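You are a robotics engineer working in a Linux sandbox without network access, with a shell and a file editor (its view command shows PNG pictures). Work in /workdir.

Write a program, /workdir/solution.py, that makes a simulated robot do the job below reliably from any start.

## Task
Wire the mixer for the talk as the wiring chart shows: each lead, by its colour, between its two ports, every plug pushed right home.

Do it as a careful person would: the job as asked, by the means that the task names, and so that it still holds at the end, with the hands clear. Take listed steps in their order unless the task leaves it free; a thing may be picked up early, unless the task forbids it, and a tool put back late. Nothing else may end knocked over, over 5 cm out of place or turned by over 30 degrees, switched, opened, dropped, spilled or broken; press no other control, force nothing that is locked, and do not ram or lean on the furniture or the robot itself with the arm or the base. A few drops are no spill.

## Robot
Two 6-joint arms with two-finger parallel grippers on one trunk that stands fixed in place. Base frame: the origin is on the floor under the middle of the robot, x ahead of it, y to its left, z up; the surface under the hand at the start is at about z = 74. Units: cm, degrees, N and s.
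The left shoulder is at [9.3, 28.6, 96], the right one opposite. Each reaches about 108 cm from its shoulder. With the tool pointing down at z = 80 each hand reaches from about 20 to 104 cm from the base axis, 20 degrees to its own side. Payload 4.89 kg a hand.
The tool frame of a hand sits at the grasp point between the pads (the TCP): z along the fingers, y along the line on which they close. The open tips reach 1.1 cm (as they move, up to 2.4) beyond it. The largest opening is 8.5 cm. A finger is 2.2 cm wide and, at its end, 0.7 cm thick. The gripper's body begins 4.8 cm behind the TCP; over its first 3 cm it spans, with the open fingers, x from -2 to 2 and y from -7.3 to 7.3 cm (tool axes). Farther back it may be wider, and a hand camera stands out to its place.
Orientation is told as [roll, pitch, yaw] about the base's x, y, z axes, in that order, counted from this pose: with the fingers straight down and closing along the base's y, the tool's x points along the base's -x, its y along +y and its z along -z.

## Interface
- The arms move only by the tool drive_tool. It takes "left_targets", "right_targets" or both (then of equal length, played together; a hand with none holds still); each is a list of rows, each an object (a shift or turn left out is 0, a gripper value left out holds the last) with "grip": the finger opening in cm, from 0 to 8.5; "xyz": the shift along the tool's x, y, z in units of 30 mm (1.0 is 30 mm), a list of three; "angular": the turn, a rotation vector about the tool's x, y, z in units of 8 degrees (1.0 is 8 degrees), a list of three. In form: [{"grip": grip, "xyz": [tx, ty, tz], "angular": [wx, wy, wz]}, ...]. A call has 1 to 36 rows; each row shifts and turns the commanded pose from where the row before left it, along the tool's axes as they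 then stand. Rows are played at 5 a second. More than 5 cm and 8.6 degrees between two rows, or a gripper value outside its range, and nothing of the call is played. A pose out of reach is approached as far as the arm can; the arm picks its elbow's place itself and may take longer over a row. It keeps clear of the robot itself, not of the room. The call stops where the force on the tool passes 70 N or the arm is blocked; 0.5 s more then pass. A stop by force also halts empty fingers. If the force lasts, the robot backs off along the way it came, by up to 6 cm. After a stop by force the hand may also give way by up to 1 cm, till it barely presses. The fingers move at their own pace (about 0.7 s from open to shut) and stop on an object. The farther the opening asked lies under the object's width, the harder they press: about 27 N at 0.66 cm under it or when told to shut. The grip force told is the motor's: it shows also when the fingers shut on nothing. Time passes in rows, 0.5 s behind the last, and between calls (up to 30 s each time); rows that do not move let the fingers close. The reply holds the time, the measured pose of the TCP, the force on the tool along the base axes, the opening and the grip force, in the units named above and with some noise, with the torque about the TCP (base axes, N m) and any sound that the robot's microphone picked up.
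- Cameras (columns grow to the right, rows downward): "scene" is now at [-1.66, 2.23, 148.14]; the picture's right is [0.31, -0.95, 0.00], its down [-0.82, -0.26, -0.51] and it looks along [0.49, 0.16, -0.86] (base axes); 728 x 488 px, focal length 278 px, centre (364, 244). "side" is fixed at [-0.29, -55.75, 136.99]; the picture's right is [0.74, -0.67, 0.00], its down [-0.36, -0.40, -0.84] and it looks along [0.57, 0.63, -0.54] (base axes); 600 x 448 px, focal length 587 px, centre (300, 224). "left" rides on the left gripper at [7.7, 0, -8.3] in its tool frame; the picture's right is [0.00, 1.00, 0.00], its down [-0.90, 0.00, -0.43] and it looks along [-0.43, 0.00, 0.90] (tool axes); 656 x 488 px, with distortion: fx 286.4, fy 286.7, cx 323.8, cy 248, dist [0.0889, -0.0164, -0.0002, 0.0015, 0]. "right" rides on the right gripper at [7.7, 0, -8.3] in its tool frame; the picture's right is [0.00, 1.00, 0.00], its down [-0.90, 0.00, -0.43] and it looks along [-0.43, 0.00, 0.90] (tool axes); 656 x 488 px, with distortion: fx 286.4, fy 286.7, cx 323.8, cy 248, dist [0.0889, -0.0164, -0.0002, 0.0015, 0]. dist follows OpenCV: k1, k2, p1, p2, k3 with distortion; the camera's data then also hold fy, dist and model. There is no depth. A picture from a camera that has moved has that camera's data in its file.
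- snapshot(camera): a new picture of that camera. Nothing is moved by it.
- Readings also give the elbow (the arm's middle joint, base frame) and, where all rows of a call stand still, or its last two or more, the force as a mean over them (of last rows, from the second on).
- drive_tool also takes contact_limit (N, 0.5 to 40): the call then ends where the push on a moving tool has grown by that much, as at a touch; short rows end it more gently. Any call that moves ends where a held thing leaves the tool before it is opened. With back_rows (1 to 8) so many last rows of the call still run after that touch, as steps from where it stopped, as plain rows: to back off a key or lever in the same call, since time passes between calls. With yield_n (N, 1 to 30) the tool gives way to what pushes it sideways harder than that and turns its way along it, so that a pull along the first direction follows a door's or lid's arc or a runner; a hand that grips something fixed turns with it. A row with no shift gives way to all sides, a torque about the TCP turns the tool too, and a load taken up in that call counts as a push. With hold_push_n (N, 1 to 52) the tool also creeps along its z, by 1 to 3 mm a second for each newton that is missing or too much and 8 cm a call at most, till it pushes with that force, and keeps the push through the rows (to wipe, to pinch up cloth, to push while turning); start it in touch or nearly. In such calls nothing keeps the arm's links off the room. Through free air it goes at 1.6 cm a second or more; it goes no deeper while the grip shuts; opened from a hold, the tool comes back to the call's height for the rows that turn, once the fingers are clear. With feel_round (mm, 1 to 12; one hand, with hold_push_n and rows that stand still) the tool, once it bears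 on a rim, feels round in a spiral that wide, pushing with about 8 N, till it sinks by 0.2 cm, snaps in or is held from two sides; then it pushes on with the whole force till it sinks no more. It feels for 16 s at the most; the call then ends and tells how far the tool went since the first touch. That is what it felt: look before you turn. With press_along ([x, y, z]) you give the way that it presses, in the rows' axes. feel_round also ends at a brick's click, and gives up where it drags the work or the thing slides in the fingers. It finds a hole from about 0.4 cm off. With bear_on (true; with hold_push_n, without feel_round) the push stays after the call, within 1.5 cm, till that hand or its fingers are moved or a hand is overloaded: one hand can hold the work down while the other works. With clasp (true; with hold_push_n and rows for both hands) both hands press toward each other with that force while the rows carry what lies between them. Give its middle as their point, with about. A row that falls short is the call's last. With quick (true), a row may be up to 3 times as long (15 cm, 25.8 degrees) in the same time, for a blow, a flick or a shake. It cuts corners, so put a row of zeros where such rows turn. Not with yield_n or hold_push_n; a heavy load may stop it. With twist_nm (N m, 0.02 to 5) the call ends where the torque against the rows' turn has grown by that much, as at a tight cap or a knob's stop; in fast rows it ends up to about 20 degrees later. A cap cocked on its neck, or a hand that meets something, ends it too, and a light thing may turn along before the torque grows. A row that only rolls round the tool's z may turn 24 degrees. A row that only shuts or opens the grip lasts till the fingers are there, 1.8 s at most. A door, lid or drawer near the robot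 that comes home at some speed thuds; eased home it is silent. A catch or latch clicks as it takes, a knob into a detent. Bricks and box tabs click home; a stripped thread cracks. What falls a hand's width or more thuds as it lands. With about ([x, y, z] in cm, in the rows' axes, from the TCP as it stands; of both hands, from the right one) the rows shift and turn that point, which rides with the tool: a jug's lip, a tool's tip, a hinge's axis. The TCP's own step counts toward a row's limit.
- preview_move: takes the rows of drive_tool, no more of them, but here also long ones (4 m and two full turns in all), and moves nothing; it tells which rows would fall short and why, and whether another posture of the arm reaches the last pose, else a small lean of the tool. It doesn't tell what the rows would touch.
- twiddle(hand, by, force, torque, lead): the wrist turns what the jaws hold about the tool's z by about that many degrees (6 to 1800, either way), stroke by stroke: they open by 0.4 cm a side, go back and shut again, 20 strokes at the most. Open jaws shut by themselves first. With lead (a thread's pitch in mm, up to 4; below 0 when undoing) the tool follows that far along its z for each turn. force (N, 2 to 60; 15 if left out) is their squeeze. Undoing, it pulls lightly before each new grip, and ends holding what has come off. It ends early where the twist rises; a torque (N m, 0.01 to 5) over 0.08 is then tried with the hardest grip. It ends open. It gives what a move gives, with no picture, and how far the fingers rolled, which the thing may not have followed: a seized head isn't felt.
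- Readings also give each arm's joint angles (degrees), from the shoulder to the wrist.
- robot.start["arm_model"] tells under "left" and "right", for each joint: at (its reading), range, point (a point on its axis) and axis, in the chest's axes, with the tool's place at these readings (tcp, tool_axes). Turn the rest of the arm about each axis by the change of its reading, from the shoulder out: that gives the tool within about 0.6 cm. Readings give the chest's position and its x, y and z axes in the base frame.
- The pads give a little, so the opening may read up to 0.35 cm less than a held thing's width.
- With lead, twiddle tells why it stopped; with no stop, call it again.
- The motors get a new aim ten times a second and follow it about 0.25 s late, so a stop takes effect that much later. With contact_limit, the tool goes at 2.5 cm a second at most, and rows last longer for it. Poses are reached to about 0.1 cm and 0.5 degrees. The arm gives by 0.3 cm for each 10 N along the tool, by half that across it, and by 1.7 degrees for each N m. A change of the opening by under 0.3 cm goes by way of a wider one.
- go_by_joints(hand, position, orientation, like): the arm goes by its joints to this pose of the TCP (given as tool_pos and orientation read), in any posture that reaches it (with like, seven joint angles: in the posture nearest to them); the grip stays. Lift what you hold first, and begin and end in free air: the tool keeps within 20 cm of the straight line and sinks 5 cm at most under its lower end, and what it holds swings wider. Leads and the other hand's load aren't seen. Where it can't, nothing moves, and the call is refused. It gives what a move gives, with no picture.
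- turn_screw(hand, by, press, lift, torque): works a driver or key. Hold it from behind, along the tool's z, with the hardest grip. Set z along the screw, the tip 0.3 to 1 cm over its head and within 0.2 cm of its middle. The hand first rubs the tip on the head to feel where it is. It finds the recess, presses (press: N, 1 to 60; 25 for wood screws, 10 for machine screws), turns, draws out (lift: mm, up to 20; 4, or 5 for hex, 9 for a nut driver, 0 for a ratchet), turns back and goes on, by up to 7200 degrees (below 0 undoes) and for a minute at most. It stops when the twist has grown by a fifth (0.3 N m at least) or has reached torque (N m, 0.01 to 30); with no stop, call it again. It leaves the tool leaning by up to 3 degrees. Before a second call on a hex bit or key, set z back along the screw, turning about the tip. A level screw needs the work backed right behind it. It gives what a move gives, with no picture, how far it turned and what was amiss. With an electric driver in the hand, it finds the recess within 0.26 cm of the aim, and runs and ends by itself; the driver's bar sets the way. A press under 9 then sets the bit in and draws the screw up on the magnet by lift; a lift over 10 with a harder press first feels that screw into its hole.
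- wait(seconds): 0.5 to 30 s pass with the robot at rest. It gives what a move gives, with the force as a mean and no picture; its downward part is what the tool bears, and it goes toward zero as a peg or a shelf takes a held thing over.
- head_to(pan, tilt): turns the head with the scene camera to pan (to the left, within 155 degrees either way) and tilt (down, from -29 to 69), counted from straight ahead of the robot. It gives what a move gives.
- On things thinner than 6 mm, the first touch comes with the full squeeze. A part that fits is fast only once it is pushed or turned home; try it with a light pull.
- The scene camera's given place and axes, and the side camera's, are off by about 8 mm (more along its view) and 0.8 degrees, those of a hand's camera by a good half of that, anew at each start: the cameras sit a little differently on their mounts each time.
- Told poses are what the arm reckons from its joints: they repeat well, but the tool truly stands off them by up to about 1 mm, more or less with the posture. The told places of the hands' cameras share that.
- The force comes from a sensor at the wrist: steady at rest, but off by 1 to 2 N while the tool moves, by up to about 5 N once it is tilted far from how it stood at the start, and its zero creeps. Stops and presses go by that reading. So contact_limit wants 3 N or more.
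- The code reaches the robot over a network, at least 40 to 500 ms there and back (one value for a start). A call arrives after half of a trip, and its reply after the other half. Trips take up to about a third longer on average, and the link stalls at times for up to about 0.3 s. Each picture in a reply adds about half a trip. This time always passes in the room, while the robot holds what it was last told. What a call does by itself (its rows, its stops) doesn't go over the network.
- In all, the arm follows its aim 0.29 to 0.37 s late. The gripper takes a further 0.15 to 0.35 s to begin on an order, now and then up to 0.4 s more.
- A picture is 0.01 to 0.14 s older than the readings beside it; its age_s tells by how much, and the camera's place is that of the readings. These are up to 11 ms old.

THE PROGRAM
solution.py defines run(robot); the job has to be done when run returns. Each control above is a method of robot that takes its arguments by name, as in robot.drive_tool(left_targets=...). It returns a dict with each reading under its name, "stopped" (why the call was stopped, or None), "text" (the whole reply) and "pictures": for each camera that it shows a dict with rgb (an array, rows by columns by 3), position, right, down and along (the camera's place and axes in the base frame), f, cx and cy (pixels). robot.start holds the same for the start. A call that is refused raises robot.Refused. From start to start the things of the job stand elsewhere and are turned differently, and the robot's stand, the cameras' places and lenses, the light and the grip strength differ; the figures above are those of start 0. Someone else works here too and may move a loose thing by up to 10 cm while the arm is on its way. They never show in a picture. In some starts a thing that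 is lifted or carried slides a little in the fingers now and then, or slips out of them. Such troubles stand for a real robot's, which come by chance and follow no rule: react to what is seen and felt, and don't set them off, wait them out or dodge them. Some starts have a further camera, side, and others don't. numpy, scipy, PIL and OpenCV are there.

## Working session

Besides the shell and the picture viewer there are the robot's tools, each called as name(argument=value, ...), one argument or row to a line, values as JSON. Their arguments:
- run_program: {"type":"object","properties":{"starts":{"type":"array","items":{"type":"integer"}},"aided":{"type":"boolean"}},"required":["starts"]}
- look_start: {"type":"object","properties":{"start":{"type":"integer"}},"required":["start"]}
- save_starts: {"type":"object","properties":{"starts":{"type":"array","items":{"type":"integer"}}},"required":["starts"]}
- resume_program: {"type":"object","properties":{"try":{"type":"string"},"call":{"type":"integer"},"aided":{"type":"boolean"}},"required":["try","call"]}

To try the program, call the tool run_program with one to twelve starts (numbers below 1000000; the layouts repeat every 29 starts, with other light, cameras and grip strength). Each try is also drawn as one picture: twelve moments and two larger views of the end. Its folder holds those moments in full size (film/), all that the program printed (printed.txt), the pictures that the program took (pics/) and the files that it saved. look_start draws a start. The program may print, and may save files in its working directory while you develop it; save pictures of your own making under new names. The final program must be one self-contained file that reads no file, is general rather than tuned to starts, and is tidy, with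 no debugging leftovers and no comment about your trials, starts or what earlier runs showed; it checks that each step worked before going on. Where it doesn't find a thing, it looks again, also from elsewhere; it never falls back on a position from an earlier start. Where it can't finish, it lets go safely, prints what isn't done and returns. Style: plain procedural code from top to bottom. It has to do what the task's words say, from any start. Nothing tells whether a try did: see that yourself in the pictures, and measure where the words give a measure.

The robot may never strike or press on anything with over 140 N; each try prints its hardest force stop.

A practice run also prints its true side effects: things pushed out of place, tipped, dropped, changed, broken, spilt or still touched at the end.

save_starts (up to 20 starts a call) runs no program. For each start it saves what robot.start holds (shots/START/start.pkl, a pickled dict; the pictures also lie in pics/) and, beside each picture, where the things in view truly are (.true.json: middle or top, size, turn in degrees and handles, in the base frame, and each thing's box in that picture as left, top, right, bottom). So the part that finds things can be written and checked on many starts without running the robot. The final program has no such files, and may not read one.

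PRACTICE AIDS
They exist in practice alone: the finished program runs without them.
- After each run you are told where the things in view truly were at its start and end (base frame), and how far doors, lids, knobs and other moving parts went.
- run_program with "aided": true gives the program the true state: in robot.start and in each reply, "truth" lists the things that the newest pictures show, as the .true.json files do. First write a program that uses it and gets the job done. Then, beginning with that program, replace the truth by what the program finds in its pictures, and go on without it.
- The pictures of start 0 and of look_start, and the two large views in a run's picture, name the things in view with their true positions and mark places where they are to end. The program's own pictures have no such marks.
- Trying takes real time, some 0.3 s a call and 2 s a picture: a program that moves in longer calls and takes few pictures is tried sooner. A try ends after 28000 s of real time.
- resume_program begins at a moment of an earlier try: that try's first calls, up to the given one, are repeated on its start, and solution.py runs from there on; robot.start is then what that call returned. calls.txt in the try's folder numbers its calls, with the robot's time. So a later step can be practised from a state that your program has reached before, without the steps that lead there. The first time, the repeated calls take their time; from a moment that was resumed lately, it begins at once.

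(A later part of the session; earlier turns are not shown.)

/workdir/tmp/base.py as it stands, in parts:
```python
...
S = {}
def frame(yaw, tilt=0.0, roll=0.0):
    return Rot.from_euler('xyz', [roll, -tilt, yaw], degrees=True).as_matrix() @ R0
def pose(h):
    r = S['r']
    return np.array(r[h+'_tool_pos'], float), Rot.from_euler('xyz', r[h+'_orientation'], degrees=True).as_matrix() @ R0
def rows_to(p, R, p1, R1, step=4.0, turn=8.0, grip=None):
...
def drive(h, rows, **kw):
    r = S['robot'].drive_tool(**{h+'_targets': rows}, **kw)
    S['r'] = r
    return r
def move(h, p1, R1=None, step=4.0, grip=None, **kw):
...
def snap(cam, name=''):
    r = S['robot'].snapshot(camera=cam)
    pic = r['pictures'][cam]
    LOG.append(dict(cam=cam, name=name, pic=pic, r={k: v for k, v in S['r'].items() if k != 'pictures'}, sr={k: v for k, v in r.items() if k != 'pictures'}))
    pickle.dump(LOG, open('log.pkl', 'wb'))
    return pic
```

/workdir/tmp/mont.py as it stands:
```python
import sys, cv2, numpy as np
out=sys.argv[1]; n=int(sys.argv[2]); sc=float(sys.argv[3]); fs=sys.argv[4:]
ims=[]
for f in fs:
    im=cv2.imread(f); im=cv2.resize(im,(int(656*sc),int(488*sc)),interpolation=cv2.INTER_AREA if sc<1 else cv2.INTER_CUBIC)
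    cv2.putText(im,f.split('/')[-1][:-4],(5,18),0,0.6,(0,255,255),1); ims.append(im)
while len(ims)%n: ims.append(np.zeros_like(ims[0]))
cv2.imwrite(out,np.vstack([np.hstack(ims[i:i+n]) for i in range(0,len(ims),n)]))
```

View /workdir/tmp/a.png

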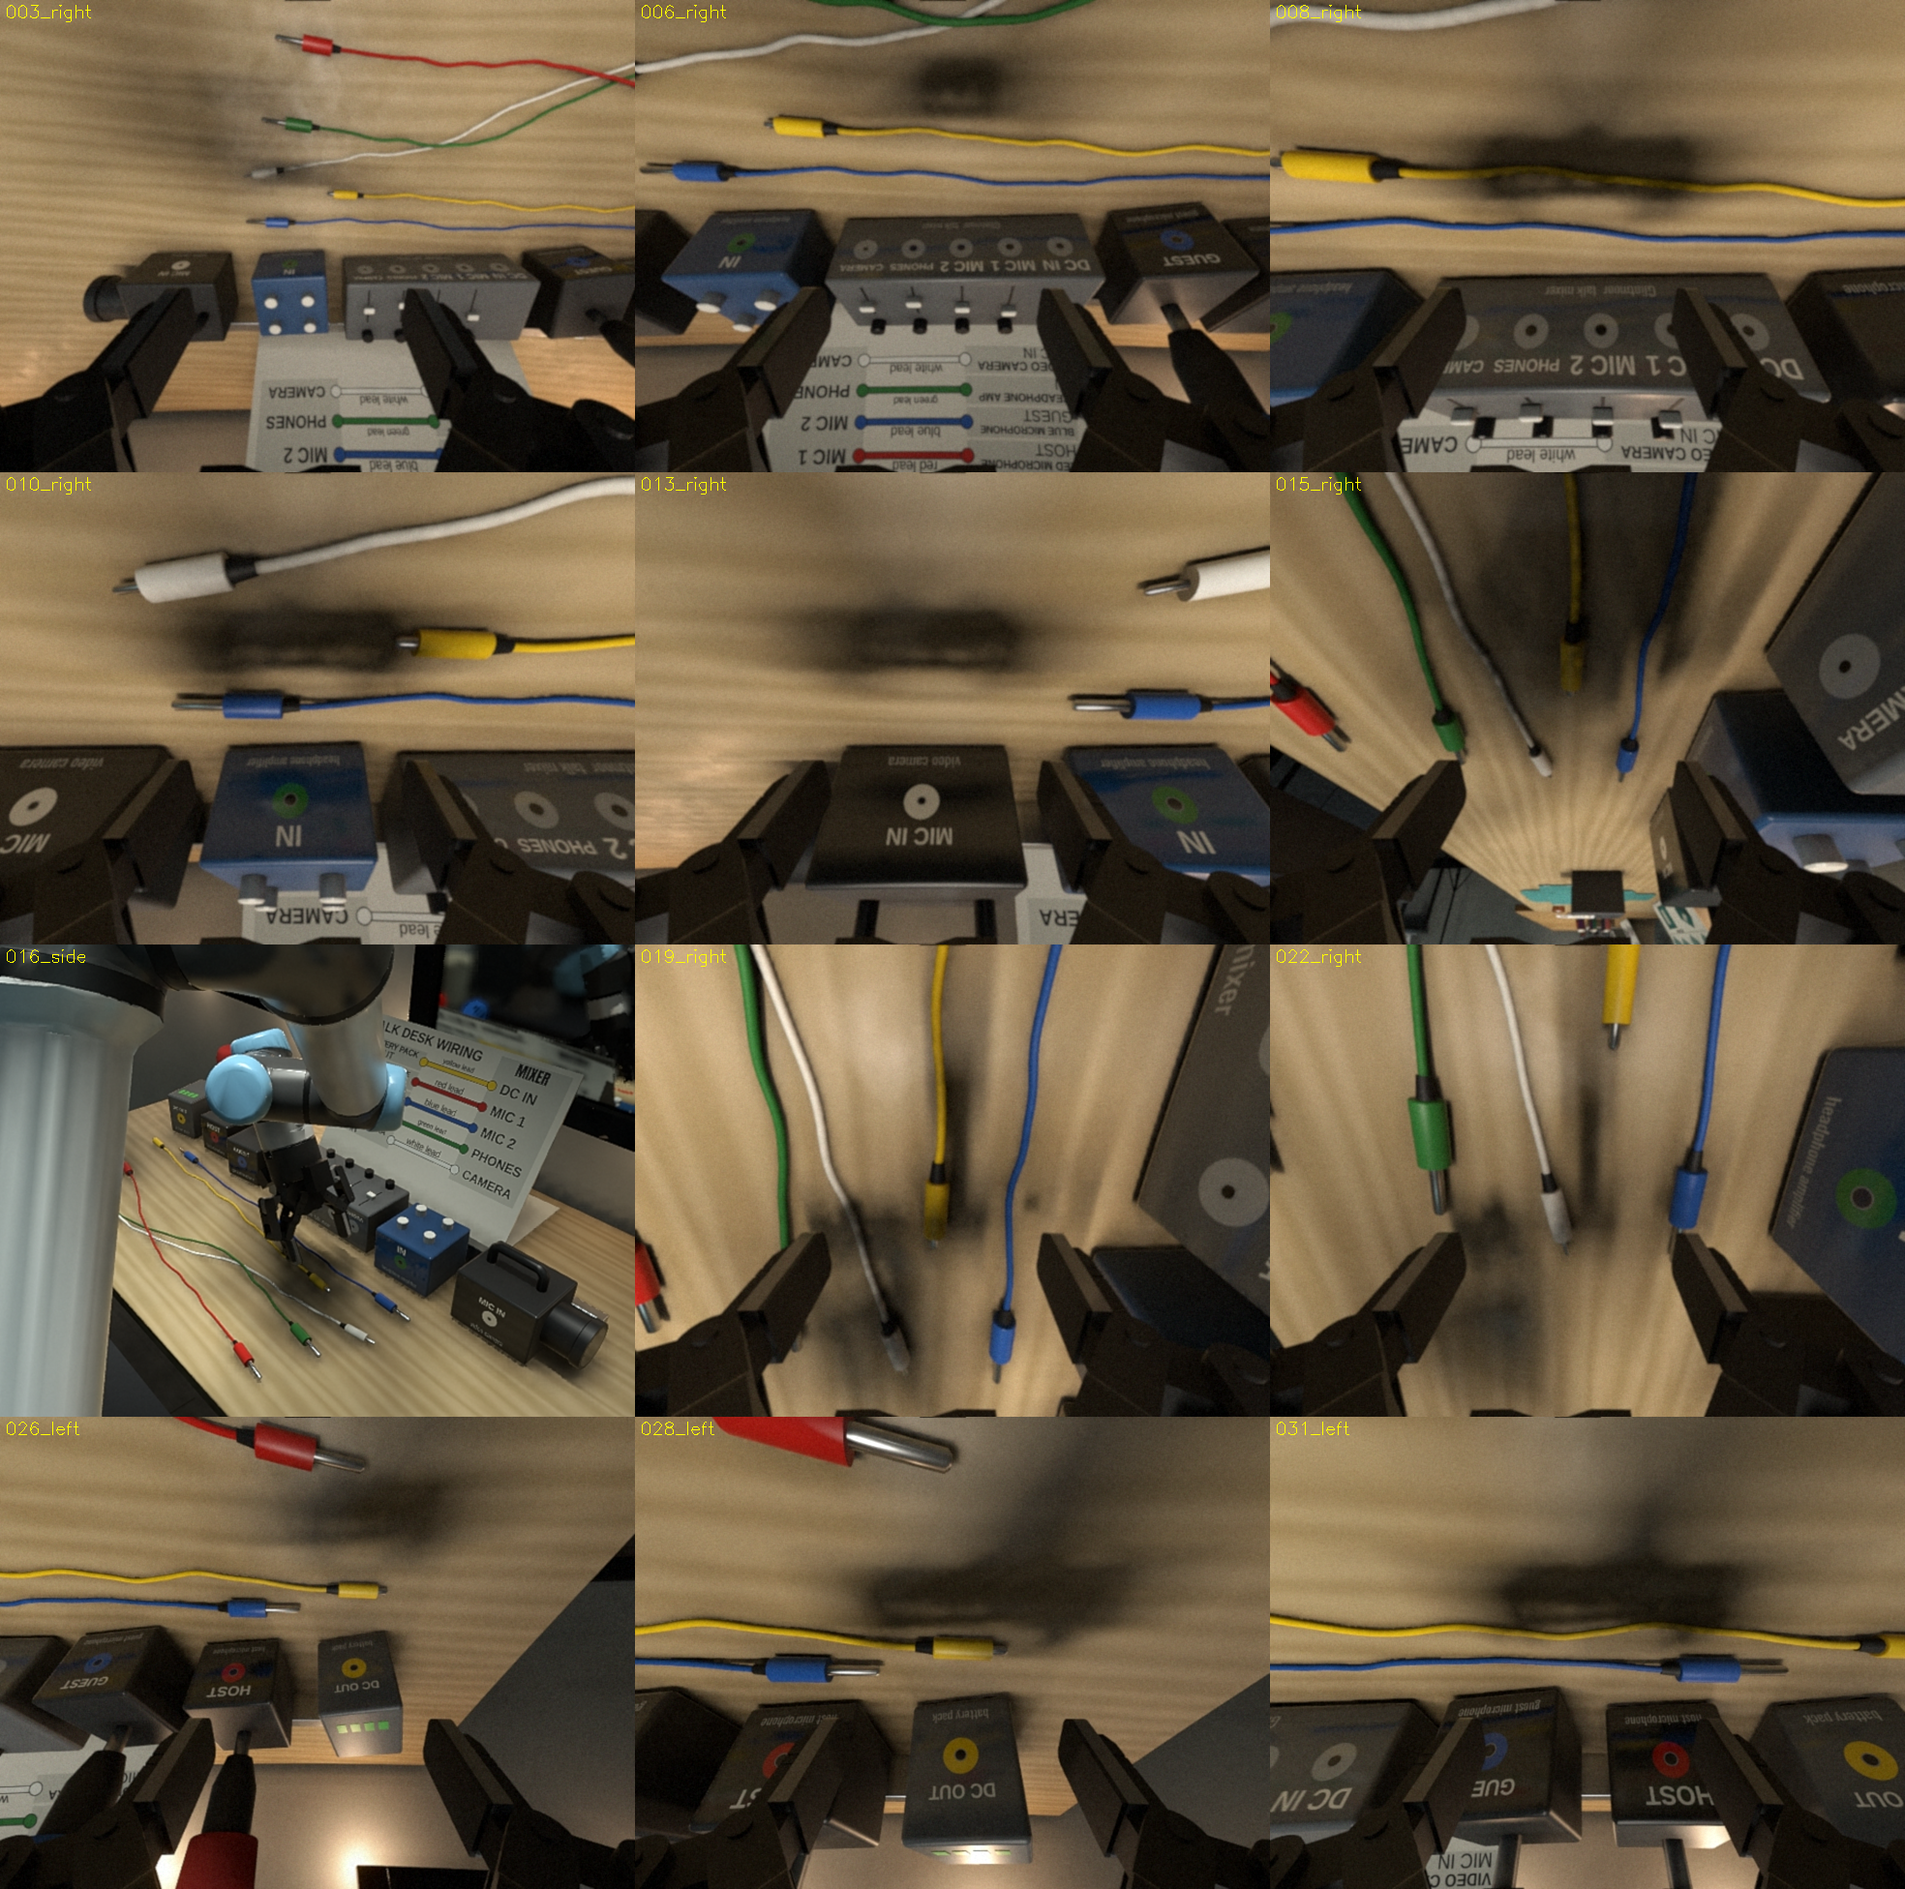

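```bash
cd /workdir; cat > tmp/cam.py <<'E'
import numpy as np, cv2, pickle, json
from scipy.spatial.transform import Rotation as Rot
R0 = np.diag([-1.0, 1.0, -1.0])
def axes(p): return np.array([p['right'],p['down'],p['along']],float)
def project(p,P):
    Q=(np.asarray(P,float)-p['position'])@axes(p).T
    z=np.maximum(Q[...,2],1e-3); x=Q[...,0]/z; y=Q[...,1]/z
    if 'dist' in p:
        k1,k2,p1,p2,k3=p['dist']; r2=np.minimum(x*x+y*y,3.0); g=1+k1*r2+k2*r2*r2+k3*r2**3
        x,y=x*g+2*p1*x*y+p2*(r2+2*x*x), y*g+p1*(r2+2*y*y)+2*p2*x*y
    return np.stack([p['cx']+p['f']*x,p['cy']+p.get('fy',p['f'])*y],-1)
def ray(p,uv):
    K=np.array([[p['f'],0,p['cx']],[0,p.get('fy',p['f']),p['cy']],[0,0,1]])
    xy=cv2.undistortPointsIter(np.array(uv,float).reshape(-1,1,2),K,np.array(p.get('dist',np.zeros(5)),float),None,None,(3,30,1e-8)).reshape(-1,2)
    d=np.c_[xy,np.ones(len(xy))]@axes(p); d/=np.linalg.norm(d,axis=1)[:,None]
    return d[0] if np.ndim(uv)==1 else d
def onz(p,uv,z):
    d=ray(p,uv); return p['position']+d*((z-p['position'][2])/d[...,2])[...,None]
def plane(p,o,a,b,na,nb,res):
    A,B=np.meshgrid((np.arange(na)-(na-1)/2)*res,(np.arange(nb)-(nb-1)/2)*res)
    uv=project(p,np.array(o)+A[...,None]*np.array(a)+B[...,None]*np.array(b)).astype('f4')
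    return cv2.remap(p['rgb'],uv[...,0],uv[...,1],cv2.INTER_CUBIC)
def load(path):
    p=json.load(open(path[:-4]+'.json'))
    for k in ('position','right','down','along','dist'):
        if k in p: p[k]=np.array(p[k],float)
    p['rgb']=cv2.imread(path)[:,:,::-1].copy(); return p
def save(f,im): cv2.imwrite(f,np.ascontiguousarray(im[:,:,::-1]) if im.ndim==3 else im)
E
cat > tmp/t1.py <<'E'
import sys; sys.path.insert(0,'tmp')
from cam import *
D='runs/003_start0/pics/'
# triangulate amp port
obs=[('003',(294,268)),('006',(751-644,246)),('010',(294,811-479)),('013',(1191-644,816-479)),('022',(1889-1288,1215-958))]
A=np.zeros((3,3));b=np.zeros(3)
for n,uv in obs:
    p=load(D+n+'_right.png'); d=ray(p,np.array(uv)*1968/1932); M=np.eye(3)-np.outer(d,d); A+=M; b+=M@p['position']
X=np.linalg.solve(A,b); print(X)
ims=[]
for n,o,yaw in [('010_right',X,4),('008_right',[55,6,X[2]],0),('013_right',[55,-26,X[2]],0),('028_left',[55,48.5,X[2]],0)]:
    p=load(D+n+'.png'); t=np.radians(yaw)
    im=plane(p,o,[np.sin(t),-np.cos(t),0],[0,0,-1],640,440,0.025); ims.append(im)
tops=[]
for n,o in [('010_right',[46,-4.2,74.55]),('013_right',[50.1,-14.8,74.7]),('010_right',[43.1,-15.3,74.55]),('026_left',[39.9,44.3,74.7])]:
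    p=load(D+n+'.png'); im=plane(p,o,[0,-1,0],[-1,0,0],640,200,1/60)
    for k in range(-5,6): cv2.line(im,(int(319.5+k*60),0),(int(319.5+k*60),15),(0,0,0),1)
    tops.append(im)
save('tmp/a.png',np.vstack([np.hstack(ims[:2]),np.hstack(ims[2:]),np.hstack(tops[:2]),np.hstack(tops[2:])]))
E
python3 tmp/t1.py
```

```text
[ 54.64125266 -12.42023307  78.24104823]
```

View /workdir/tmp/a.png

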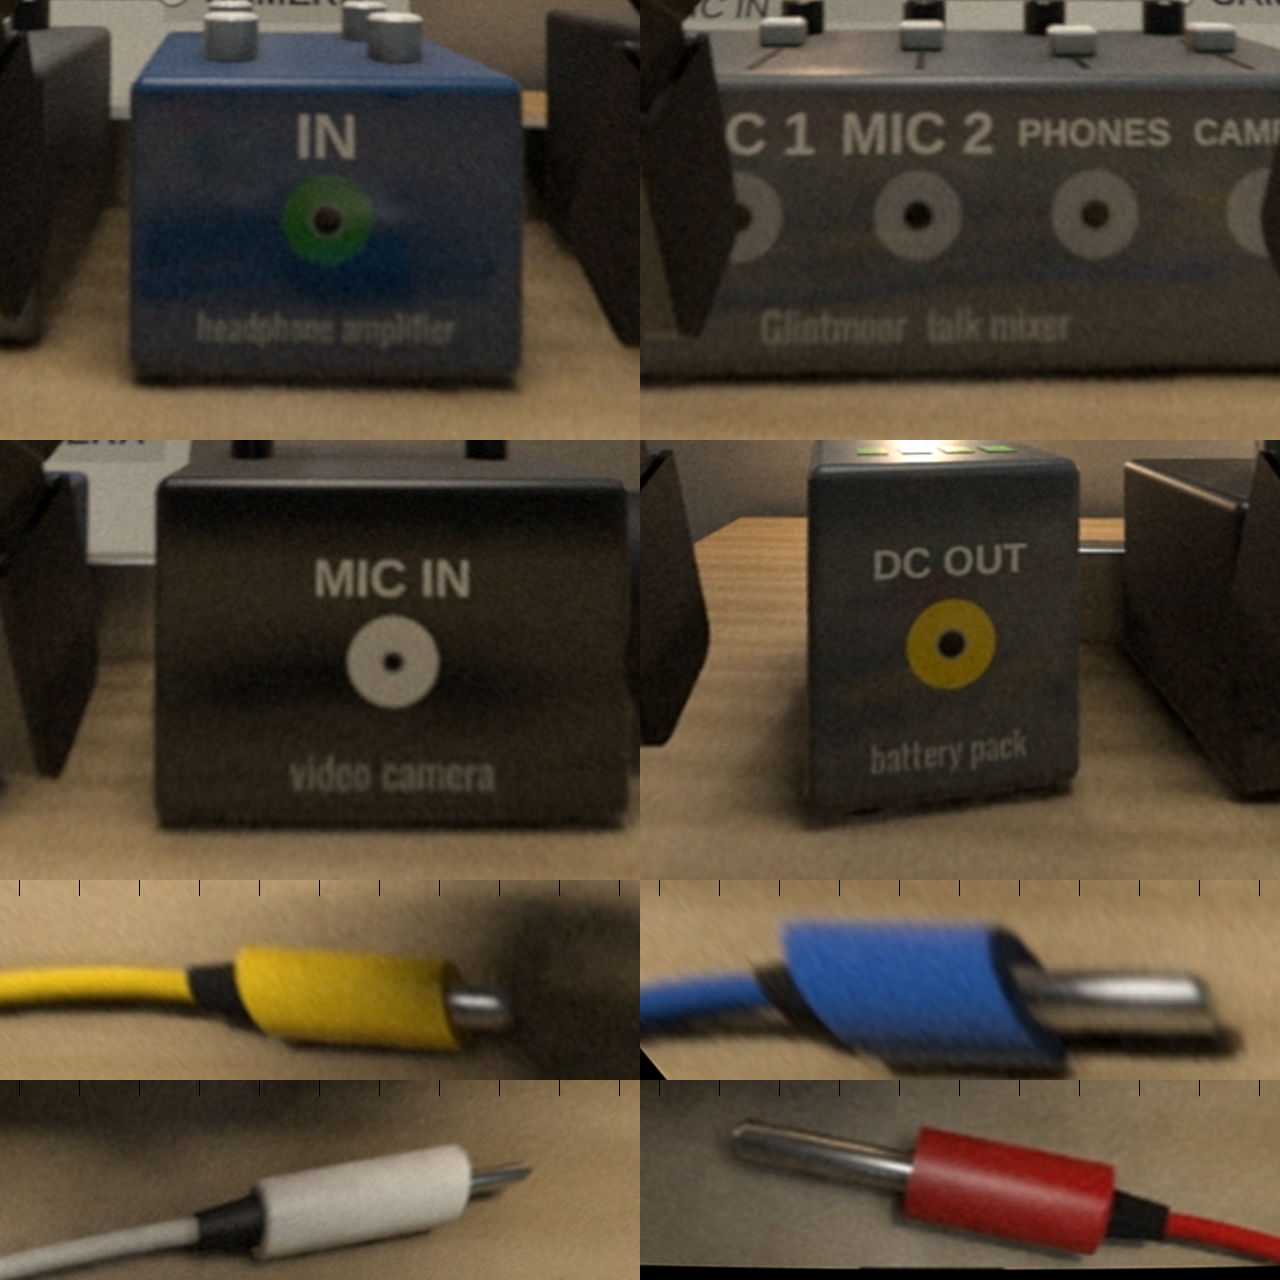

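```bash
cd /workdir; cat > tmp/ring.py <<'E'
from cam import *
from scipy.optimize import least_squares
def sample(p,P,img=None):
    uv=project(p,P).astype('f4'); sh=uv.shape[:-1]
    uv=uv.reshape(-1,sh[-1],2)
    im=p['rgb'].astype('f4') if img is None else img
    return cv2.remap(im,uv[...,0],uv[...,1],cv2.INTER_LINEAR,borderMode=cv2.BORDER_CONSTANT).reshape(sh+(-1,))
def fit_ring(p,c,yaw):
    c=np.array(c,float); t=np.radians(yaw); a=np.array([-np.sin(t),np.cos(t),0]); b=np.array([0,0,1.])
    th=np.arange(60)*2*np.pi/60; rr=np.arange(0.5,1.62,0.02)
    U=np.c_[np.cos(th),np.sin(th)]
    for it in range(4):
        V=sample(p,c+(U[:,0,None]*a+U[:,1,None]*b)[:,None]*rr[None,:,None])
        inn=np.median(V[:,(rr>.6)&(rr<.9)].reshape(-1,3),0); out=np.median(V[:,(rr>1.3)&(rr<1.5)].reshape(-1,3),0)
        d=inn-out; s=(V-out)@d/(d@d)
        s=cv2.GaussianBlur(s,(0,0),sigmaX=2.5,sigmaY=0.5)
        g=-np.gradient(s,axis=1); g[:,rr<.75]=0; g[:,-3:]=0
        k=g.argmax(1); w=np.clip(g-0.5*g.max(1,keepdims=True),0,None)*(abs(np.arange(len(rr))-k[:,None])<10)
        r=(w*rr).sum(1)/(w.sum(1)+1e-9)
        A=np.c_[np.ones(60),U,np.cos(2*th),np.sin(2*th)]; wt=np.ones(60)
        for j in range(8):
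            x=np.linalg.lstsq(A*wt[:,None],r*wt,rcond=None)[0]; e=r-A@x; wt=1/(1+(e/0.04)**2)
        c=c+x[1]*a+x[2]*b
    return c,x,np.median(abs(e)),(abs(e)<.06).mean()
E
cat > tmp/t2.py <<'E'
import sys; sys.path.insert(0,'tmp')
from ring import *
D='runs/003_start0/pics/'
k=1968/1932
obs=[('003','amp',(294,268)),('006','amp',(751-644,246)),('010','amp',(294,811-479)),('013','amp',(1191-644,816-479)),('022','amp',(1889-1288,1215-958)),
('003','cam',(184,269)),('010','cam',(33,818-479)),('013','cam',(934-644,813-479)),
('003','m5',(371,273)),('006','m5',(877-644,253)),('010','m5',(544,820-479)),('015','m5',(1871-1288,676-479)),('019','m5',(1246-644,1209-958)),
('003','m4',(404,272)),('006','m4',(926-644,252)),('008','m4',(1553-1288,335)),
('003','m3',(438,272)),('006','m3',(975-644,251)),('008','m3',(1624-1288,334)),
('003','m2',(472,271)),('006','m2',(1023-644,250)),('003','m1',(505,270)),('006','m1',(1074-644,250)),('003','gu',(582,266)),('006','gu',(1191-644,243))]
yaws=dict(amp=4,gu=9)
O=[]
for n,nm,uv in obs:
    p=load(D+n+'_right.png'); c=onz(p,np.array(uv)*k,78.2)
    c,x,e,f=fit_ring(p,c,yaws.get(nm,0)); O.append((p,nm,project(p,c),c)); print(n,nm,c.round(2),x.round(3),round(e,3),round(f,2))
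names=sorted({o[1] for o in O})
def corr(p,x):
    A=axes(p); q=dict(p); q['position']=p['position']+x[:3]@A
    q['right'],q['down'],q['along']=Rot.from_rotvec(x[3:6]).as_matrix().T@A; return q
def res(x):
    return np.concatenate([project(corr(p,x),x[6+3*names.index(nm):][:3])-uv for p,nm,uv,c in O]+[x[:3]/.5*.3,x[3:6]/.01*.3])
x0=np.r_[np.zeros(6),np.concatenate([[o[3] for o in O if o[1]==n][0] for n in names])]
s=least_squares(res,x0,loss='soft_l1',f_scale=.5); print(s.x[:3],np.degrees(s.x[3:6]),np.sqrt(np.mean(s.fun[:-6]**2)))
print(dict(zip(names,s.x[6:].reshape(-1,3).round(2).tolist()))); print(s.fun.round(2))
C=np.linalg.inv(s.jac.T@s.jac)*.3**2; print(np.sqrt(np.diag(C))[:9])
for p,nm,uv,c in O:
    q=corr(p,s.x); c,x,e,f=fit_ring(q,s.x[6+3*names.index(nm):][:3],yaws.get(nm,0)); print(nm,x.round(3))
E
python3 tmp/t2.py
```

```text
003 amp [ 54.51 -12.66  77.88] [ 1.122 -0.008  0.006  0.028  0.03 ] 0.052 0.57
006 amp [ 54.44 -12.56  78.18] [ 1.117e+00 -0.000e+00 -0.000e+00  1.000e-03  1.600e-02] 0.014 0.97
010 amp [ 54.77 -12.62  78.2 ] [ 1.127  0.    -0.    -0.005 -0.005] 0.008 1.0
013 amp [ 55.06 -12.21  78.16] [ 1.139  0.    -0.    -0.012 -0.005] 0.006 1.0
022 amp [ 54.93 -11.89  78.19] [ 1.167 -0.    -0.     0.006  0.004] 0.003 1.0
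003 cam [ 54.59 -27.9   78.06] [ 1.19e+00  0.00e+00 -1.00e-03 -2.60e-02  4.20e-02] 0.014 0.83
010 cam [ 54.94 -27.94  78.14] [ 1.128  0.    -0.    -0.008  0.013] 0.004 1.0
013 cam [ 55.15 -27.84  78.13] [ 1.152e+00  0.000e+00 -0.000e+00  0.000e+00  1.000e-03] 0.004 1.0
003 m5 [55.3  -1.87 78.18] [ 1.149 -0.004  0.008 -0.036 -0.077] 0.034 0.82
006 m5 [55.46 -1.97 78.12] [ 1.125  0.     0.    -0.037 -0.01 ] 0.011 1.0
010 m5 [55.63  2.8  78.21] [ 1.153 -0.     0.     0.008 -0.015] 0.006 1.0
015 m5 [55.66 -1.08 78.22] [ 1.133 -0.    -0.    -0.019 -0.015] 0.005 1.0
019 m5 [55.79 -1.17 78.22] [ 1.162  0.     0.    -0.017 -0.015] 0.007 0.9
003 m4 [55.12  2.61 78.37] [ 1.134e+00  0.000e+00 -1.000e-03 -1.500e-02 -5.300e-02] 0.019 0.78
006 m4 [55.3   2.56 78.15] [ 1.122e+00  1.000e-03  0.000e+00 -2.500e-02 -9.000e-03] 0.012 1.0
008 m4 [55.49  2.53 78.19] [ 1.125  0.    -0.    -0.015 -0.004] 0.007 1.0
003 m3 [55.08  7.27 78.11] [ 1.17   0.005 -0.006 -0.015 -0.054] 0.028 0.75
006 m3 [55.14  7.1  78.18] [ 1.127  0.     0.    -0.021 -0.027] 0.013 0.95
008 m3 [55.34  7.08 78.21] [ 1.127 -0.     0.    -0.011 -0.008] 0.007 1.0
003 m2 [54.88 11.76 78.23] [ 1.165  0.002 -0.005 -0.014 -0.081] 0.046 0.58
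006 m2 [54.97 11.6  78.21] [ 1.122 -0.     0.    -0.006 -0.003] 0.011 1.0
003 m1 [54.69 16.19 78.34] [ 1.163 -0.004 -0.019  0.004 -0.145] 0.028 0.7
006 m1 [54.95 16.19 78.13] [ 1.136 -0.     0.    -0.006 -0.016] 0.009 0.97
003 gu [53.91 25.88 78.12] [ 1.178  0.009  0.013 -0.036 -0.059] 0.055 0.55
006 gu [53.92 25.59 78.21] [ 1.129e+00 -0.000e+00  1.000e-03 -9.000e-03 -8.000e-03] 0.019 0.92
[ 0.62382851 -0.03590025  0.55045575] [-0.93833171 -0.11622928 -0.12732988] 10.133961766658722
{'amp': [55.06, -12.0, 78.2], 'cam': [55.31, -27.2, 78.17], 'gu': [54.38, 25.96, 78.27], 'm1': [55.3, 16.6, 78.3], 'm2': [55.43, 12.12, 78.31], 'm3': [55.66, 7.67, 78.2], 'm4': [55.87, 3.15, 78.17], 'm5': [55.6, -1.11, 78.5]}
[ 4.500e-01  4.500e-01 -5.900e-01 -1.800e-01  5.000e-02 -3.000e-02
  5.000e-02 -5.300e-01  1.600e-01  5.000e-02  2.200e-01  4.700e-01
 -1.200e-01  1.700e-01  5.000e-02 -3.700e-01  2.420e+00 -8.700e-01
  1.050e+00 -6.000e-02 -7.158e+01  1.360e+00  4.000e-02  2.700e-01
 -1.500e-01 -2.600e-01 -9.000e-02  7.000e-02  1.000e-01 -1.800e-01
 -2.000e-02  9.000e-02 -7.000e-02  1.900e-01  5.000e-02 -3.700e-01
 -0.000e+00  1.300e-01  2.000e-02  1.000e-02 -1.000e-02 -1.000e-02
  9.000e-02  5.000e-02 -6.000e-02 -5.000e-02 -2.500e-01 -2.000e-02
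  1.500e-01  7.000e-02  3.700e-01 -2.000e-02  3.300e-01 -4.900e-01
 -6.000e-02 -7.000e-02]
[0.03441017 0.05387941 0.05612488 0.00160277 0.00079084 0.00106315
 0.0178872  0.02402669 0.06301382]
amp [ 1.099e+00  1.000e-03 -2.000e-03  3.700e-02  3.000e-02]
amp [1.107 0.    0.    0.009 0.007]
amp [ 1.108e+00  0.000e+00  0.000e+00 -1.000e-03 -7.000e-03]
amp [ 1.102e+00  0.000e+00  0.000e+00 -8.000e-03  1.000e-03]
amp [ 1.118  0.    -0.     0.004  0.005]
cam [ 1.168e+00  1.000e-03  4.000e-03 -7.000e-03  3.000e-02]
cam [ 1.115  0.     0.    -0.005  0.005]
cam [ 1.125 -0.    -0.     0.004  0.   ]
m5 [ 1.109  0.006  0.014 -0.015 -0.065]
m5 [ 1.09  -0.    -0.    -0.03  -0.013]
m5 [ 1.211  0.032  0.034 -0.118 -0.1  ]
m5 [ 1.055 -0.    -0.    -0.02  -0.013]
m5 [ 1.068 -0.     0.    -0.017 -0.013]
m4 [ 1.121  0.002 -0.002  0.    -0.047]
m4 [ 1.11   0.     0.    -0.017 -0.01 ]
m4 [ 1.113  0.     0.    -0.012 -0.005]
m3 [ 1.152 -0.003  0.002  0.    -0.055]
m3 [ 1.112  0.    -0.    -0.014 -0.025]
m3 [ 1.111 -0.     0.    -0.007 -0.007]
m2 [ 1.151  0.004 -0.005 -0.01  -0.079]
m2 [ 1.104e+00  0.000e+00  0.000e+00  1.000e-03 -0.000e+00]
m1 [ 1.141e+00  2.000e-03 -1.000e-03  2.000e-02 -1.090e-01]
m1 [ 1.111  0.    -0.     0.002 -0.012]
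gu [ 1.156e+00 -1.000e-02 -1.000e-03 -2.000e-02 -4.600e-02]
gu [ 1.112 -0.     0.    -0.005 -0.002]
```

```bash
cd /workdir; cat tmp/base.py > solution.py; cat >> solution.py <<'E'
def show(h, r, tag=''):
    extra = [l for l in r['text'].split('\n') if not l.startswith(('left_', 'right_', 'chest', 'head', 'clock', 'left j', 'right j'))]
    print(tag, r[h+'_tool_pos'], r[h+'_orientation'], 'F', r[h+'_ft_force'], 'T', r[h+'_wrist_torque'], 'w', r[h+'_gripper_width'], r[h+'_grasp_force'], r['stopped'], extra)
def unit(yaw): return np.array([np.cos(np.radians(yaw)), np.sin(np.radians(yaw)), 0])
def run(robot):
    S['robot'] = robot; S['r'] = robot.start
    h = 'right'
    move('left', [40, 45, 110])
    move(h, [40, -25, 104])
    for g, t in ((2.6, 0), (1.3, 0), (1.3, 15), (2.6, 15)):
        move(h, [38, -25, 77.5], frame(-90, t), grip=g)
        p, R = pose(h)
        r = drive(h, rows_to(p, R, p-[0, 0, 2.5], R, 0.1), contact_limit=3)
        show(h, r, f'touch {g} {t}')
    yaw = -96.7
    G = np.array([37.1, -11.4, 74.7]) - 1.35*unit(yaw)
    R = frame(yaw, 15)
    tcp = G - 1.85*R[:, 2]
    move(h, [38, -25, 82], grip=3.0)
    move(h, tcp + [0, 0, 6], R)
    snap(h)
    move(h, tcp + [0, 0, 1], R)
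    show(h, move(h, tcp, R, step=0.3, contact_limit=4))
    snap(h)
    show(h, drive(h, [{'grip': 0}]))
    show(h, drive(h, [{}, {}, {}]))
    snap(h)
    show(h, move(h, tcp + [0, 0, 8], R, step=2))
    snap(h)
    P = np.array([54.95, -11.97, 78.2]); u = unit(4); R = frame(4, 15)
    home = P - 1.95*u - 1.85*R[:, 2]
    show(h, move(h, home - 5*u + [0, 3, 10], R, step=2))
    snap(h)
    show(h, move(h, home - 4*u, R, step=2))
    show(h, move(h, home - 4*u, R, step=2))
    snap(h); snap('side')
    for k in range(22):
        r = drive(h, [{'xyz': (R.T@u*0.25/3).tolist()}, {}, {}])
        show(h, r, f'{-4+0.25*(k+1):.2f} {(pose(h)[0]-home)@u:.2f}')
        if k in (5, 15): snap(h)
        if r[h+'_ft_force'][0] < -30: break
    snap(h); snap('side')
    for k in range(4):
        r = drive(h, [{'xyz': (-R.T@u*0.2/3).tolist()}, {}, {}])
        show(h, r, f'back {(pose(h)[0]-home)@u:.2f}')
    show(h, drive(h, [{'grip': 2.6}, {}]))
    p, R = pose(h)
    show(h, move(h, p + [-2, 0, 6]))
    snap(h); snap('side'); snap('scene')
E
```

```text
(no output)
```

run_program(
  starts=[0],
)

```text
start 0: the program ran to its end; ended at 81 s after 62 calls; force stops 0; side effects: none; picture: runs/004_start0/film.png
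truly, at the start (base frame, cm): yellow lead middle [47.7, 22.1, 74.3]; yellow plug middle [49.3, 48.4, 74.6], turned 172.0 degrees; yellow plug middle [46.0, -4.2, 74.6], turned 4.0 degrees; red lead middle [33.2, 17.8, 74.4]; red plug middle [39.9, 44.3, 74.7], turned 26.0 degrees; red plug middle [29.3, -9.2, 74.7], turned -175.0 degrees; blue lead middle [50.7, 12.6, 74.3]; blue plug middle [51.1, 40.0, 74.7], turned -160.0 degrees; blue plug middle [50.1, -14.8, 74.7], turned -6.0 degrees; green lead middle [36.5, 15.2, 74.3]; green plug middle [35.0, 41.3, 74.7], turned -34.0 degrees; green plug middle [37.1, -11.4, 74.7], turned 167.0 degrees; white lead middle [37.3, 10.5, 74.3]; white plug middle [30.8, 36.1, 74.6], turned -163.0 degrees; white plug middle [43.1, -15.3, 74.6], turned -165.0 degrees; headphone amplifier middle [59.9, -11.6, 78.5], turned -86.0 degrees
truly, at the end (base frame, cm): yellow lead middle [47.7, 22.1, 74.3]; yellow plug middle [49.3, 48.4, 74.6], turned 172.0 degrees; yellow plug middle [46.0, -4.2, 74.6], turned 4.0 degrees; red lead middle [33.4, 17.8, 74.4]; red plug middle [39.9, 44.3, 74.7], turned 175.0 degrees; red plug middle [29.3, -9.2, 74.7], turned -145.0 degrees; blue lead middle [50.7, 12.6, 74.3]; blue plug middle [51.1, 40.0, 74.7], turned -160.0 degrees; blue plug middle [50.1, -14.8, 74.7], turned -6.0 degrees; green lead middle [40.3, 6.8, 75.2]; green plug middle [34.1, 33.2, 74.7], turned 30.0 degrees; green plug middle [55.2, -11.9, 78.3], turned -151.0 degrees; white lead middle [37.3, 10.5, 74.3]; white plug middle [30.8, 36.1, 74.6], turned -169.0 degrees; white plug middle [43.1, -15.3, 74.6], turned -165.0 degrees; headphone amplifier middle [60.8, -11.5, 78.5], turned -87.0 degrees
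41 27.2 None []
-2.00 -2.02 [50.51, -12.24, 80.21] [0.6, -15.1, 4.0] F [-3.3, 3.7, 2.5] T [0.03, -0.15, 0.16] w 1.41 26.9 None []
-1.75 -1.77 [50.76, -12.22, 80.19] [0.5, -15.2, 4.0] F [-3.1, 2.6, 4.1] T [0.07, -0.16, 0.13] w 1.41 26.6 None []
-1.50 -1.53 [51.0, -12.18, 80.16] [0.5, -15.2, 3.9] F [-3.8, 1.2, 4.2] T [0.1, -0.16, 0.1] w 1.41 26.8 None []
-1.25 -1.34 [51.19, -12.18, 80.21] [0.5, -15.2, 3.9] F [-4.5, 1.7, 3.8] T [0.11, -0.2, 0.09] w 1.41 26.9 None []
-1.00 -1.20 [51.33, -12.18, 80.2] [0.5, -15.0, 4.0] F [-8.2, 2.4, 5.1] T [0.09, -0.19, 0.1] w 1.41 27.1 None []
-0.75 -1.11 [51.42, -12.16, 80.19] [0.5, -14.8, 3.9] F [-11.3, 1.4, 5.6] T [0.08, -0.1, 0.08] w 1.41 26.5 None []
-0.50 -0.76 [51.77, -12.17, 80.18] [0.4, -14.6, 3.8] F [-10.2, -0.4, 2.7] T [0.01, -0.01, 0.01] w 1.41 26.5 None []
-0.25 -0.51 [52.02, -12.15, 80.17] [0.4, -14.6, 3.9] F [-9.8, 0.1, 3.1] T [0.06, 0.05, 0.05] w 1.41 26.9 None []
0.00 -0.26 [52.27, -12.15, 80.19] [0.4, -14.6, 3.9] F [-10.7, 0.4, 3.3] T [0.05, -0.07, 0.04] w 1.41 26.5 None []
0.25 -0.07 [52.46, -12.16, 80.18] [0.4, -14.6, 3.9] F [-10.8, 0.1, 4.0] T [0.09, -0.08, 0.04] w 1.41 27.2 None []
0.50 0.14 [52.67, -12.13, 80.2] [0.4, -14.6, 3.9] F [-10.5, 0.0, 4.0] T [0.06, -0.04, 0.04] w 1.41 26.9 None ['heard: snap']
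0.75 0.43 [52.95, -12.09, 80.16] [0.4, -14.3, 3.9] F [-10.6, -0.7, 3.8] T [0.02, 0.18, 0.03] w 1.41 26.8 None []
1.00 0.79 [53.32, -12.11, 80.16] [0.4, -14.5, 3.9] F [-6.4, -0.4, 2.7] T [0.08, 0.15, 0.05] w 1.41 27.0 None []
1.25 0.86 [53.38, -12.05, 80.16] [0.3, -14.3, 3.8] F [-12.8, -1.5, 4.1] T [0.01, 0.11, -0.03] w 1.41 26.7 None []
1.50 0.91 [53.43, -12.01, 80.16] [0.5, -14.1, 3.7] F [-17.0, 0.3, 5.0] T [0.06, 0.26, -0.06] w 1.41 26.5 None []
back 0.91 [53.43, -12.01, 80.16] [0.4, -14.1, 3.8] F [-13.3, 0.4, 4.4] T [0.03, 0.28, -0.04] w 1.41 26.8 None []
back 0.91 [53.43, -12.01, 80.15] [0.5, -14.3, 3.8] F [-7.6, 2.6, 3.1] T [0.04, 0.24, -0.01] w 1.41 26.9 None []
back 0.90 [53.42, -12.01, 80.14] [0.5, -14.5, 3.8] F [-1.0, 2.4, 1.7] T [0.05, 0.21, -0.02] w 1.41 26.8 None []
back 0.84 [53.36, -12.03, 80.13] [0.5, -14.8, 3.9] F [2.8, 3.6, 0.7] T [0.04, 0.13, 0.05] w 1.41 26.9 None []
 [53.38, -12.02, 80.15] [0.7, -15.0, 3.8] F [-0.2, -0.1, -1.0] T [0.01, -0.04, 0.01] w 2.6 0.0 None []
right to [ 51.38 -12.02  86.15] err [-0.13 -0.07 -0.17] [-0.48 -0.13 -0.03] stop None F [0.0, -0.1, -0.6] w 2.6 t 80.0 []
 [51.25, -12.09, 85.98] [0.2, -15.1, 3.9] F [0.0, -0.1, -0.6] T [0.02, 0.0, 0.02] w 2.6 0.0 None []
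```

```bash
cd /workdir; head -36 runs/004_start0/printed.txt | cut -c1-190; python3 tmp/mont.py tmp/a.png 4 0.72 $(ls runs/004_start0/pics/*.png | grep -v /000_ | grep -v scene | head -12)
```

```text
left to [ 40.  45. 110.] err [-0.01  0.   -0.02] [ 0.  -0.3  0. ] stop None F [0.0, -0.3, -0.4] w 8.51 t 2.1 []
right to [ 40. -25. 104.] err [-0.03  0.02 -0.07] [ 0.2 -0.2  0. ] stop None F [-0.2, -0.5, -0.5] w 8.51 t 4.0 []
right to [ 38.  -25.   77.5] err [-0.07 -0.1   0.1 ] [-0.4  0.4 -0.1] stop None F [0.5, -0.7, 0.6] w 2.64 t 7.2 []
touch 2.6 0 [37.97, -25.1, 76.39] [-0.3, -0.3, -89.9] F [-0.6, -0.5, 0.3] T [0.09, -0.07, 0.01] w 2.64 0.1 stopped in row 13 (right hand): the force on the tool changed by as much as was ask
right to [ 38.  -25.   77.5] err [-0.08  0.01  0.  ] [-0.2 -0.1  0.1] stop None F [-0.1, -0.2, -0.5] w 1.32 t 12.0 []
touch 1.3 0 [38.02, -25.0, 76.44] [0.1, -0.2, -90.0] F [-0.2, 0.0, -0.1] T [0.0, -0.03, 0.0] w 1.32 0.0 stopped in row 13 (right hand): the force on the tool changed by as much as was asked;
right to [ 38.  -25.   77.5] err [-0.04  0.01 -0.02] [ 0.4  -0.19 -0.05] stop None F [-0.6, -0.8, -0.7] w 1.32 t 16.4 []
touch 1.3 15 [37.98, -25.0, 76.63] [0.2, -14.6, -90.0] F [-0.6, 0.0, 0.8] T [0.05, -0.09, 0.03] w 1.32 0.1 stopped in row 11 (right hand): the force on the tool changed by as much as was ask
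right to [ 38.  -25.   77.5] err [-0.03  0.03  0.  ] [-0.2   0.1  -0.03] stop None F [0.0, -0.3, -0.1] w 2.64 t 20.7 []
touch 2.6 15 [37.98, -24.95, 76.61] [-0.1, -15.2, -90.0] F [-0.4, -0.2, 0.9] T [0.05, -0.04, 0.02] w 2.64 0.0 stopped in row 11 (right hand): the force on the tool changed by as much as was 
right to [ 38. -25.  82.] err [ 0.03 -0.06 -0.05] [0. 0. 0.] stop None F [-0.5, -0.1, 0.0] w 3.04 t 24.7 []
right to [37.31 -9.58 82.49] err [0.05 0.04 0.  ] [-0.19  0.12 -0.23] stop None F [-0.3, -0.8, 0.4] w 3.04 t 26.2 []
right to [37.31 -9.58 77.49] err [-0.03  0.04  0.01] [0.02 0.19 0.25] stop None F [-0.1, 0.0, 0.3] w 3.04 t 27.7 []
right to [37.31 -9.58 76.49] err [0.03 0.01 0.07] [ 0.18 -0.22 -0.25] stop None F [-0.5, -0.3, 1.3] w 3.04 t 29.2 []
 [37.34, -9.57, 76.56] [0.2, -14.8, -97.0] F [-0.5, -0.3, 1.3] T [0.0, -0.03, 0.04] w 3.04 0.1 None []
 [37.35, -9.53, 76.62] [0.1, -14.8, -97.0] F [-1.5, 0.1, 6.1] T [0.02, -0.01, 0.03] w 1.41 26.5 None []
 [37.36, -9.53, 76.62] [0.1, -14.8, -97.0] F [-1.1, 0.1, 6.1] T [0.01, 0.0, 0.02] w 1.41 26.7 None []
right to [37.31 -9.58 84.49] err [-0.01 -0.1  -0.1 ] [ 0.19 -0.12  0.03] stop None F [-1.0, -0.4, 0.4] w 1.41 t 34.2 []
 [37.3, -9.68, 84.39] [0.1, -14.8, -96.7] F [-1.0, -0.4, 0.4] T [0.08, -0.13, 0.04] w 1.41 26.7 None []
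right to [47.54 -9.49 89.99] err [-0.05  0.03  0.03] [-0.19 -0.01 -0.05] stop None F [-0.4, -0.1, -1.1] w 1.41 t 37.8 []
 [47.49, -9.46, 90.02] [-0.2, -15.0, 4.0] F [-0.4, -0.1, -1.1] T [0.03, -0.06, 0.0] w 1.41 26.3 None []
right to [ 48.54 -12.42  79.99] err [-0.07  0.1  -0.05] [-0.19 -0.01  0.35] stop None F [0.3, 0.1, -0.7] w 1.41 t 40.0 []
 [48.47, -12.32, 79.94] [-0.2, -15.0, 4.4] F [0.3, 0.1, -0.7] T [0.02, 0.05, 0.01] w 1.41 26.8 None []
right to [ 48.54 -12.42  79.99] err [ 0.06  0.02 -0.05] [ 0.28  0.12 -0.12] stop None F [0.1, -0.1, -0.7] w 1.41 t 40.9 []
 [48.6, -12.4, 79.94] [0.3, -14.9, 3.8] F [0.1, -0.1, -0.7] T [0.03, 0.03, 0.01] w 1.41 26.8 None []
-3.75 -3.71 [48.83, -12.45, 79.95] [0.3, -14.9, 3.8] F [-0.1, -0.2, -0.9] T [0.04, -0.02, 0.0] w 1.41 27.3 None []
-3.50 -3.51 [49.03, -12.49, 79.94] [0.3, -14.9, 3.8] F [-0.4, -0.2, -0.5] T [0.04, -0.04, 0.01] w 1.41 27.3 None []
-3.25 -3.20 [49.34, -12.37, 80.04] [0.3, -14.9, 3.8] F [-0.3, 0.0, -0.3] T [0.03, -0.01, 0.0] w 1.41 26.4 None []
-3.00 -3.01 [49.53, -12.4, 80.03] [0.3, -14.9, 3.8] F [-1.3, 0.3, -0.6] T [0.01, -0.06, 0.0] w 1.41 27.0 None []
-2.75 -2.91 [49.62, -12.33, 80.07] [0.4, -14.9, 3.9] F [-7.3, 0.6, 2.7] T [0.04, -0.12, 0.03] w 1.41 26.7 None []
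-2.50 -2.43 [50.1, -12.27, 80.15] [0.5, -15.3, 4.0] F [-1.9, 2.5, 3.9] T [0.16, -0.23, 0.18] w 1.41 26.9 None []
-2.25 -2.24 [50.29, -12.23, 80.17] [0.5, -15.3, 3.9] F [-2.3, 1.7, 4.3] T [0.1, -0.25, 0.1] w 1.41 27.2 None []
-2.00 -2.02 [50.51, -12.24, 80.21] [0.6, -15.1, 4.0] F [-3.3, 3.7, 2.5] T [0.03, -0.15, 0.16] w 1.41 26.9 None []
-1.75 -1.77 [50.76, -12.22, 80.19] [0.5, -15.2, 4.0] F [-3.1, 2.6, 4.1] T [0.07, -0.16, 0.13] w 1.41 26.6 None []
-1.50 -1.53 [51.0, -12.18, 80.16] [0.5, -15.2, 3.9] F [-3.8, 1.2, 4.2] T [0.1, -0.16, 0.1] w 1.41 26.8 None []
-1.25 -1.34 [51.19, -12.18, 80.21] [0.5, -15.2, 3.9] F [-4.5, 1.7, 3.8] T [0.11, -0.2, 0.09] w 1.41 26.9 None []
```

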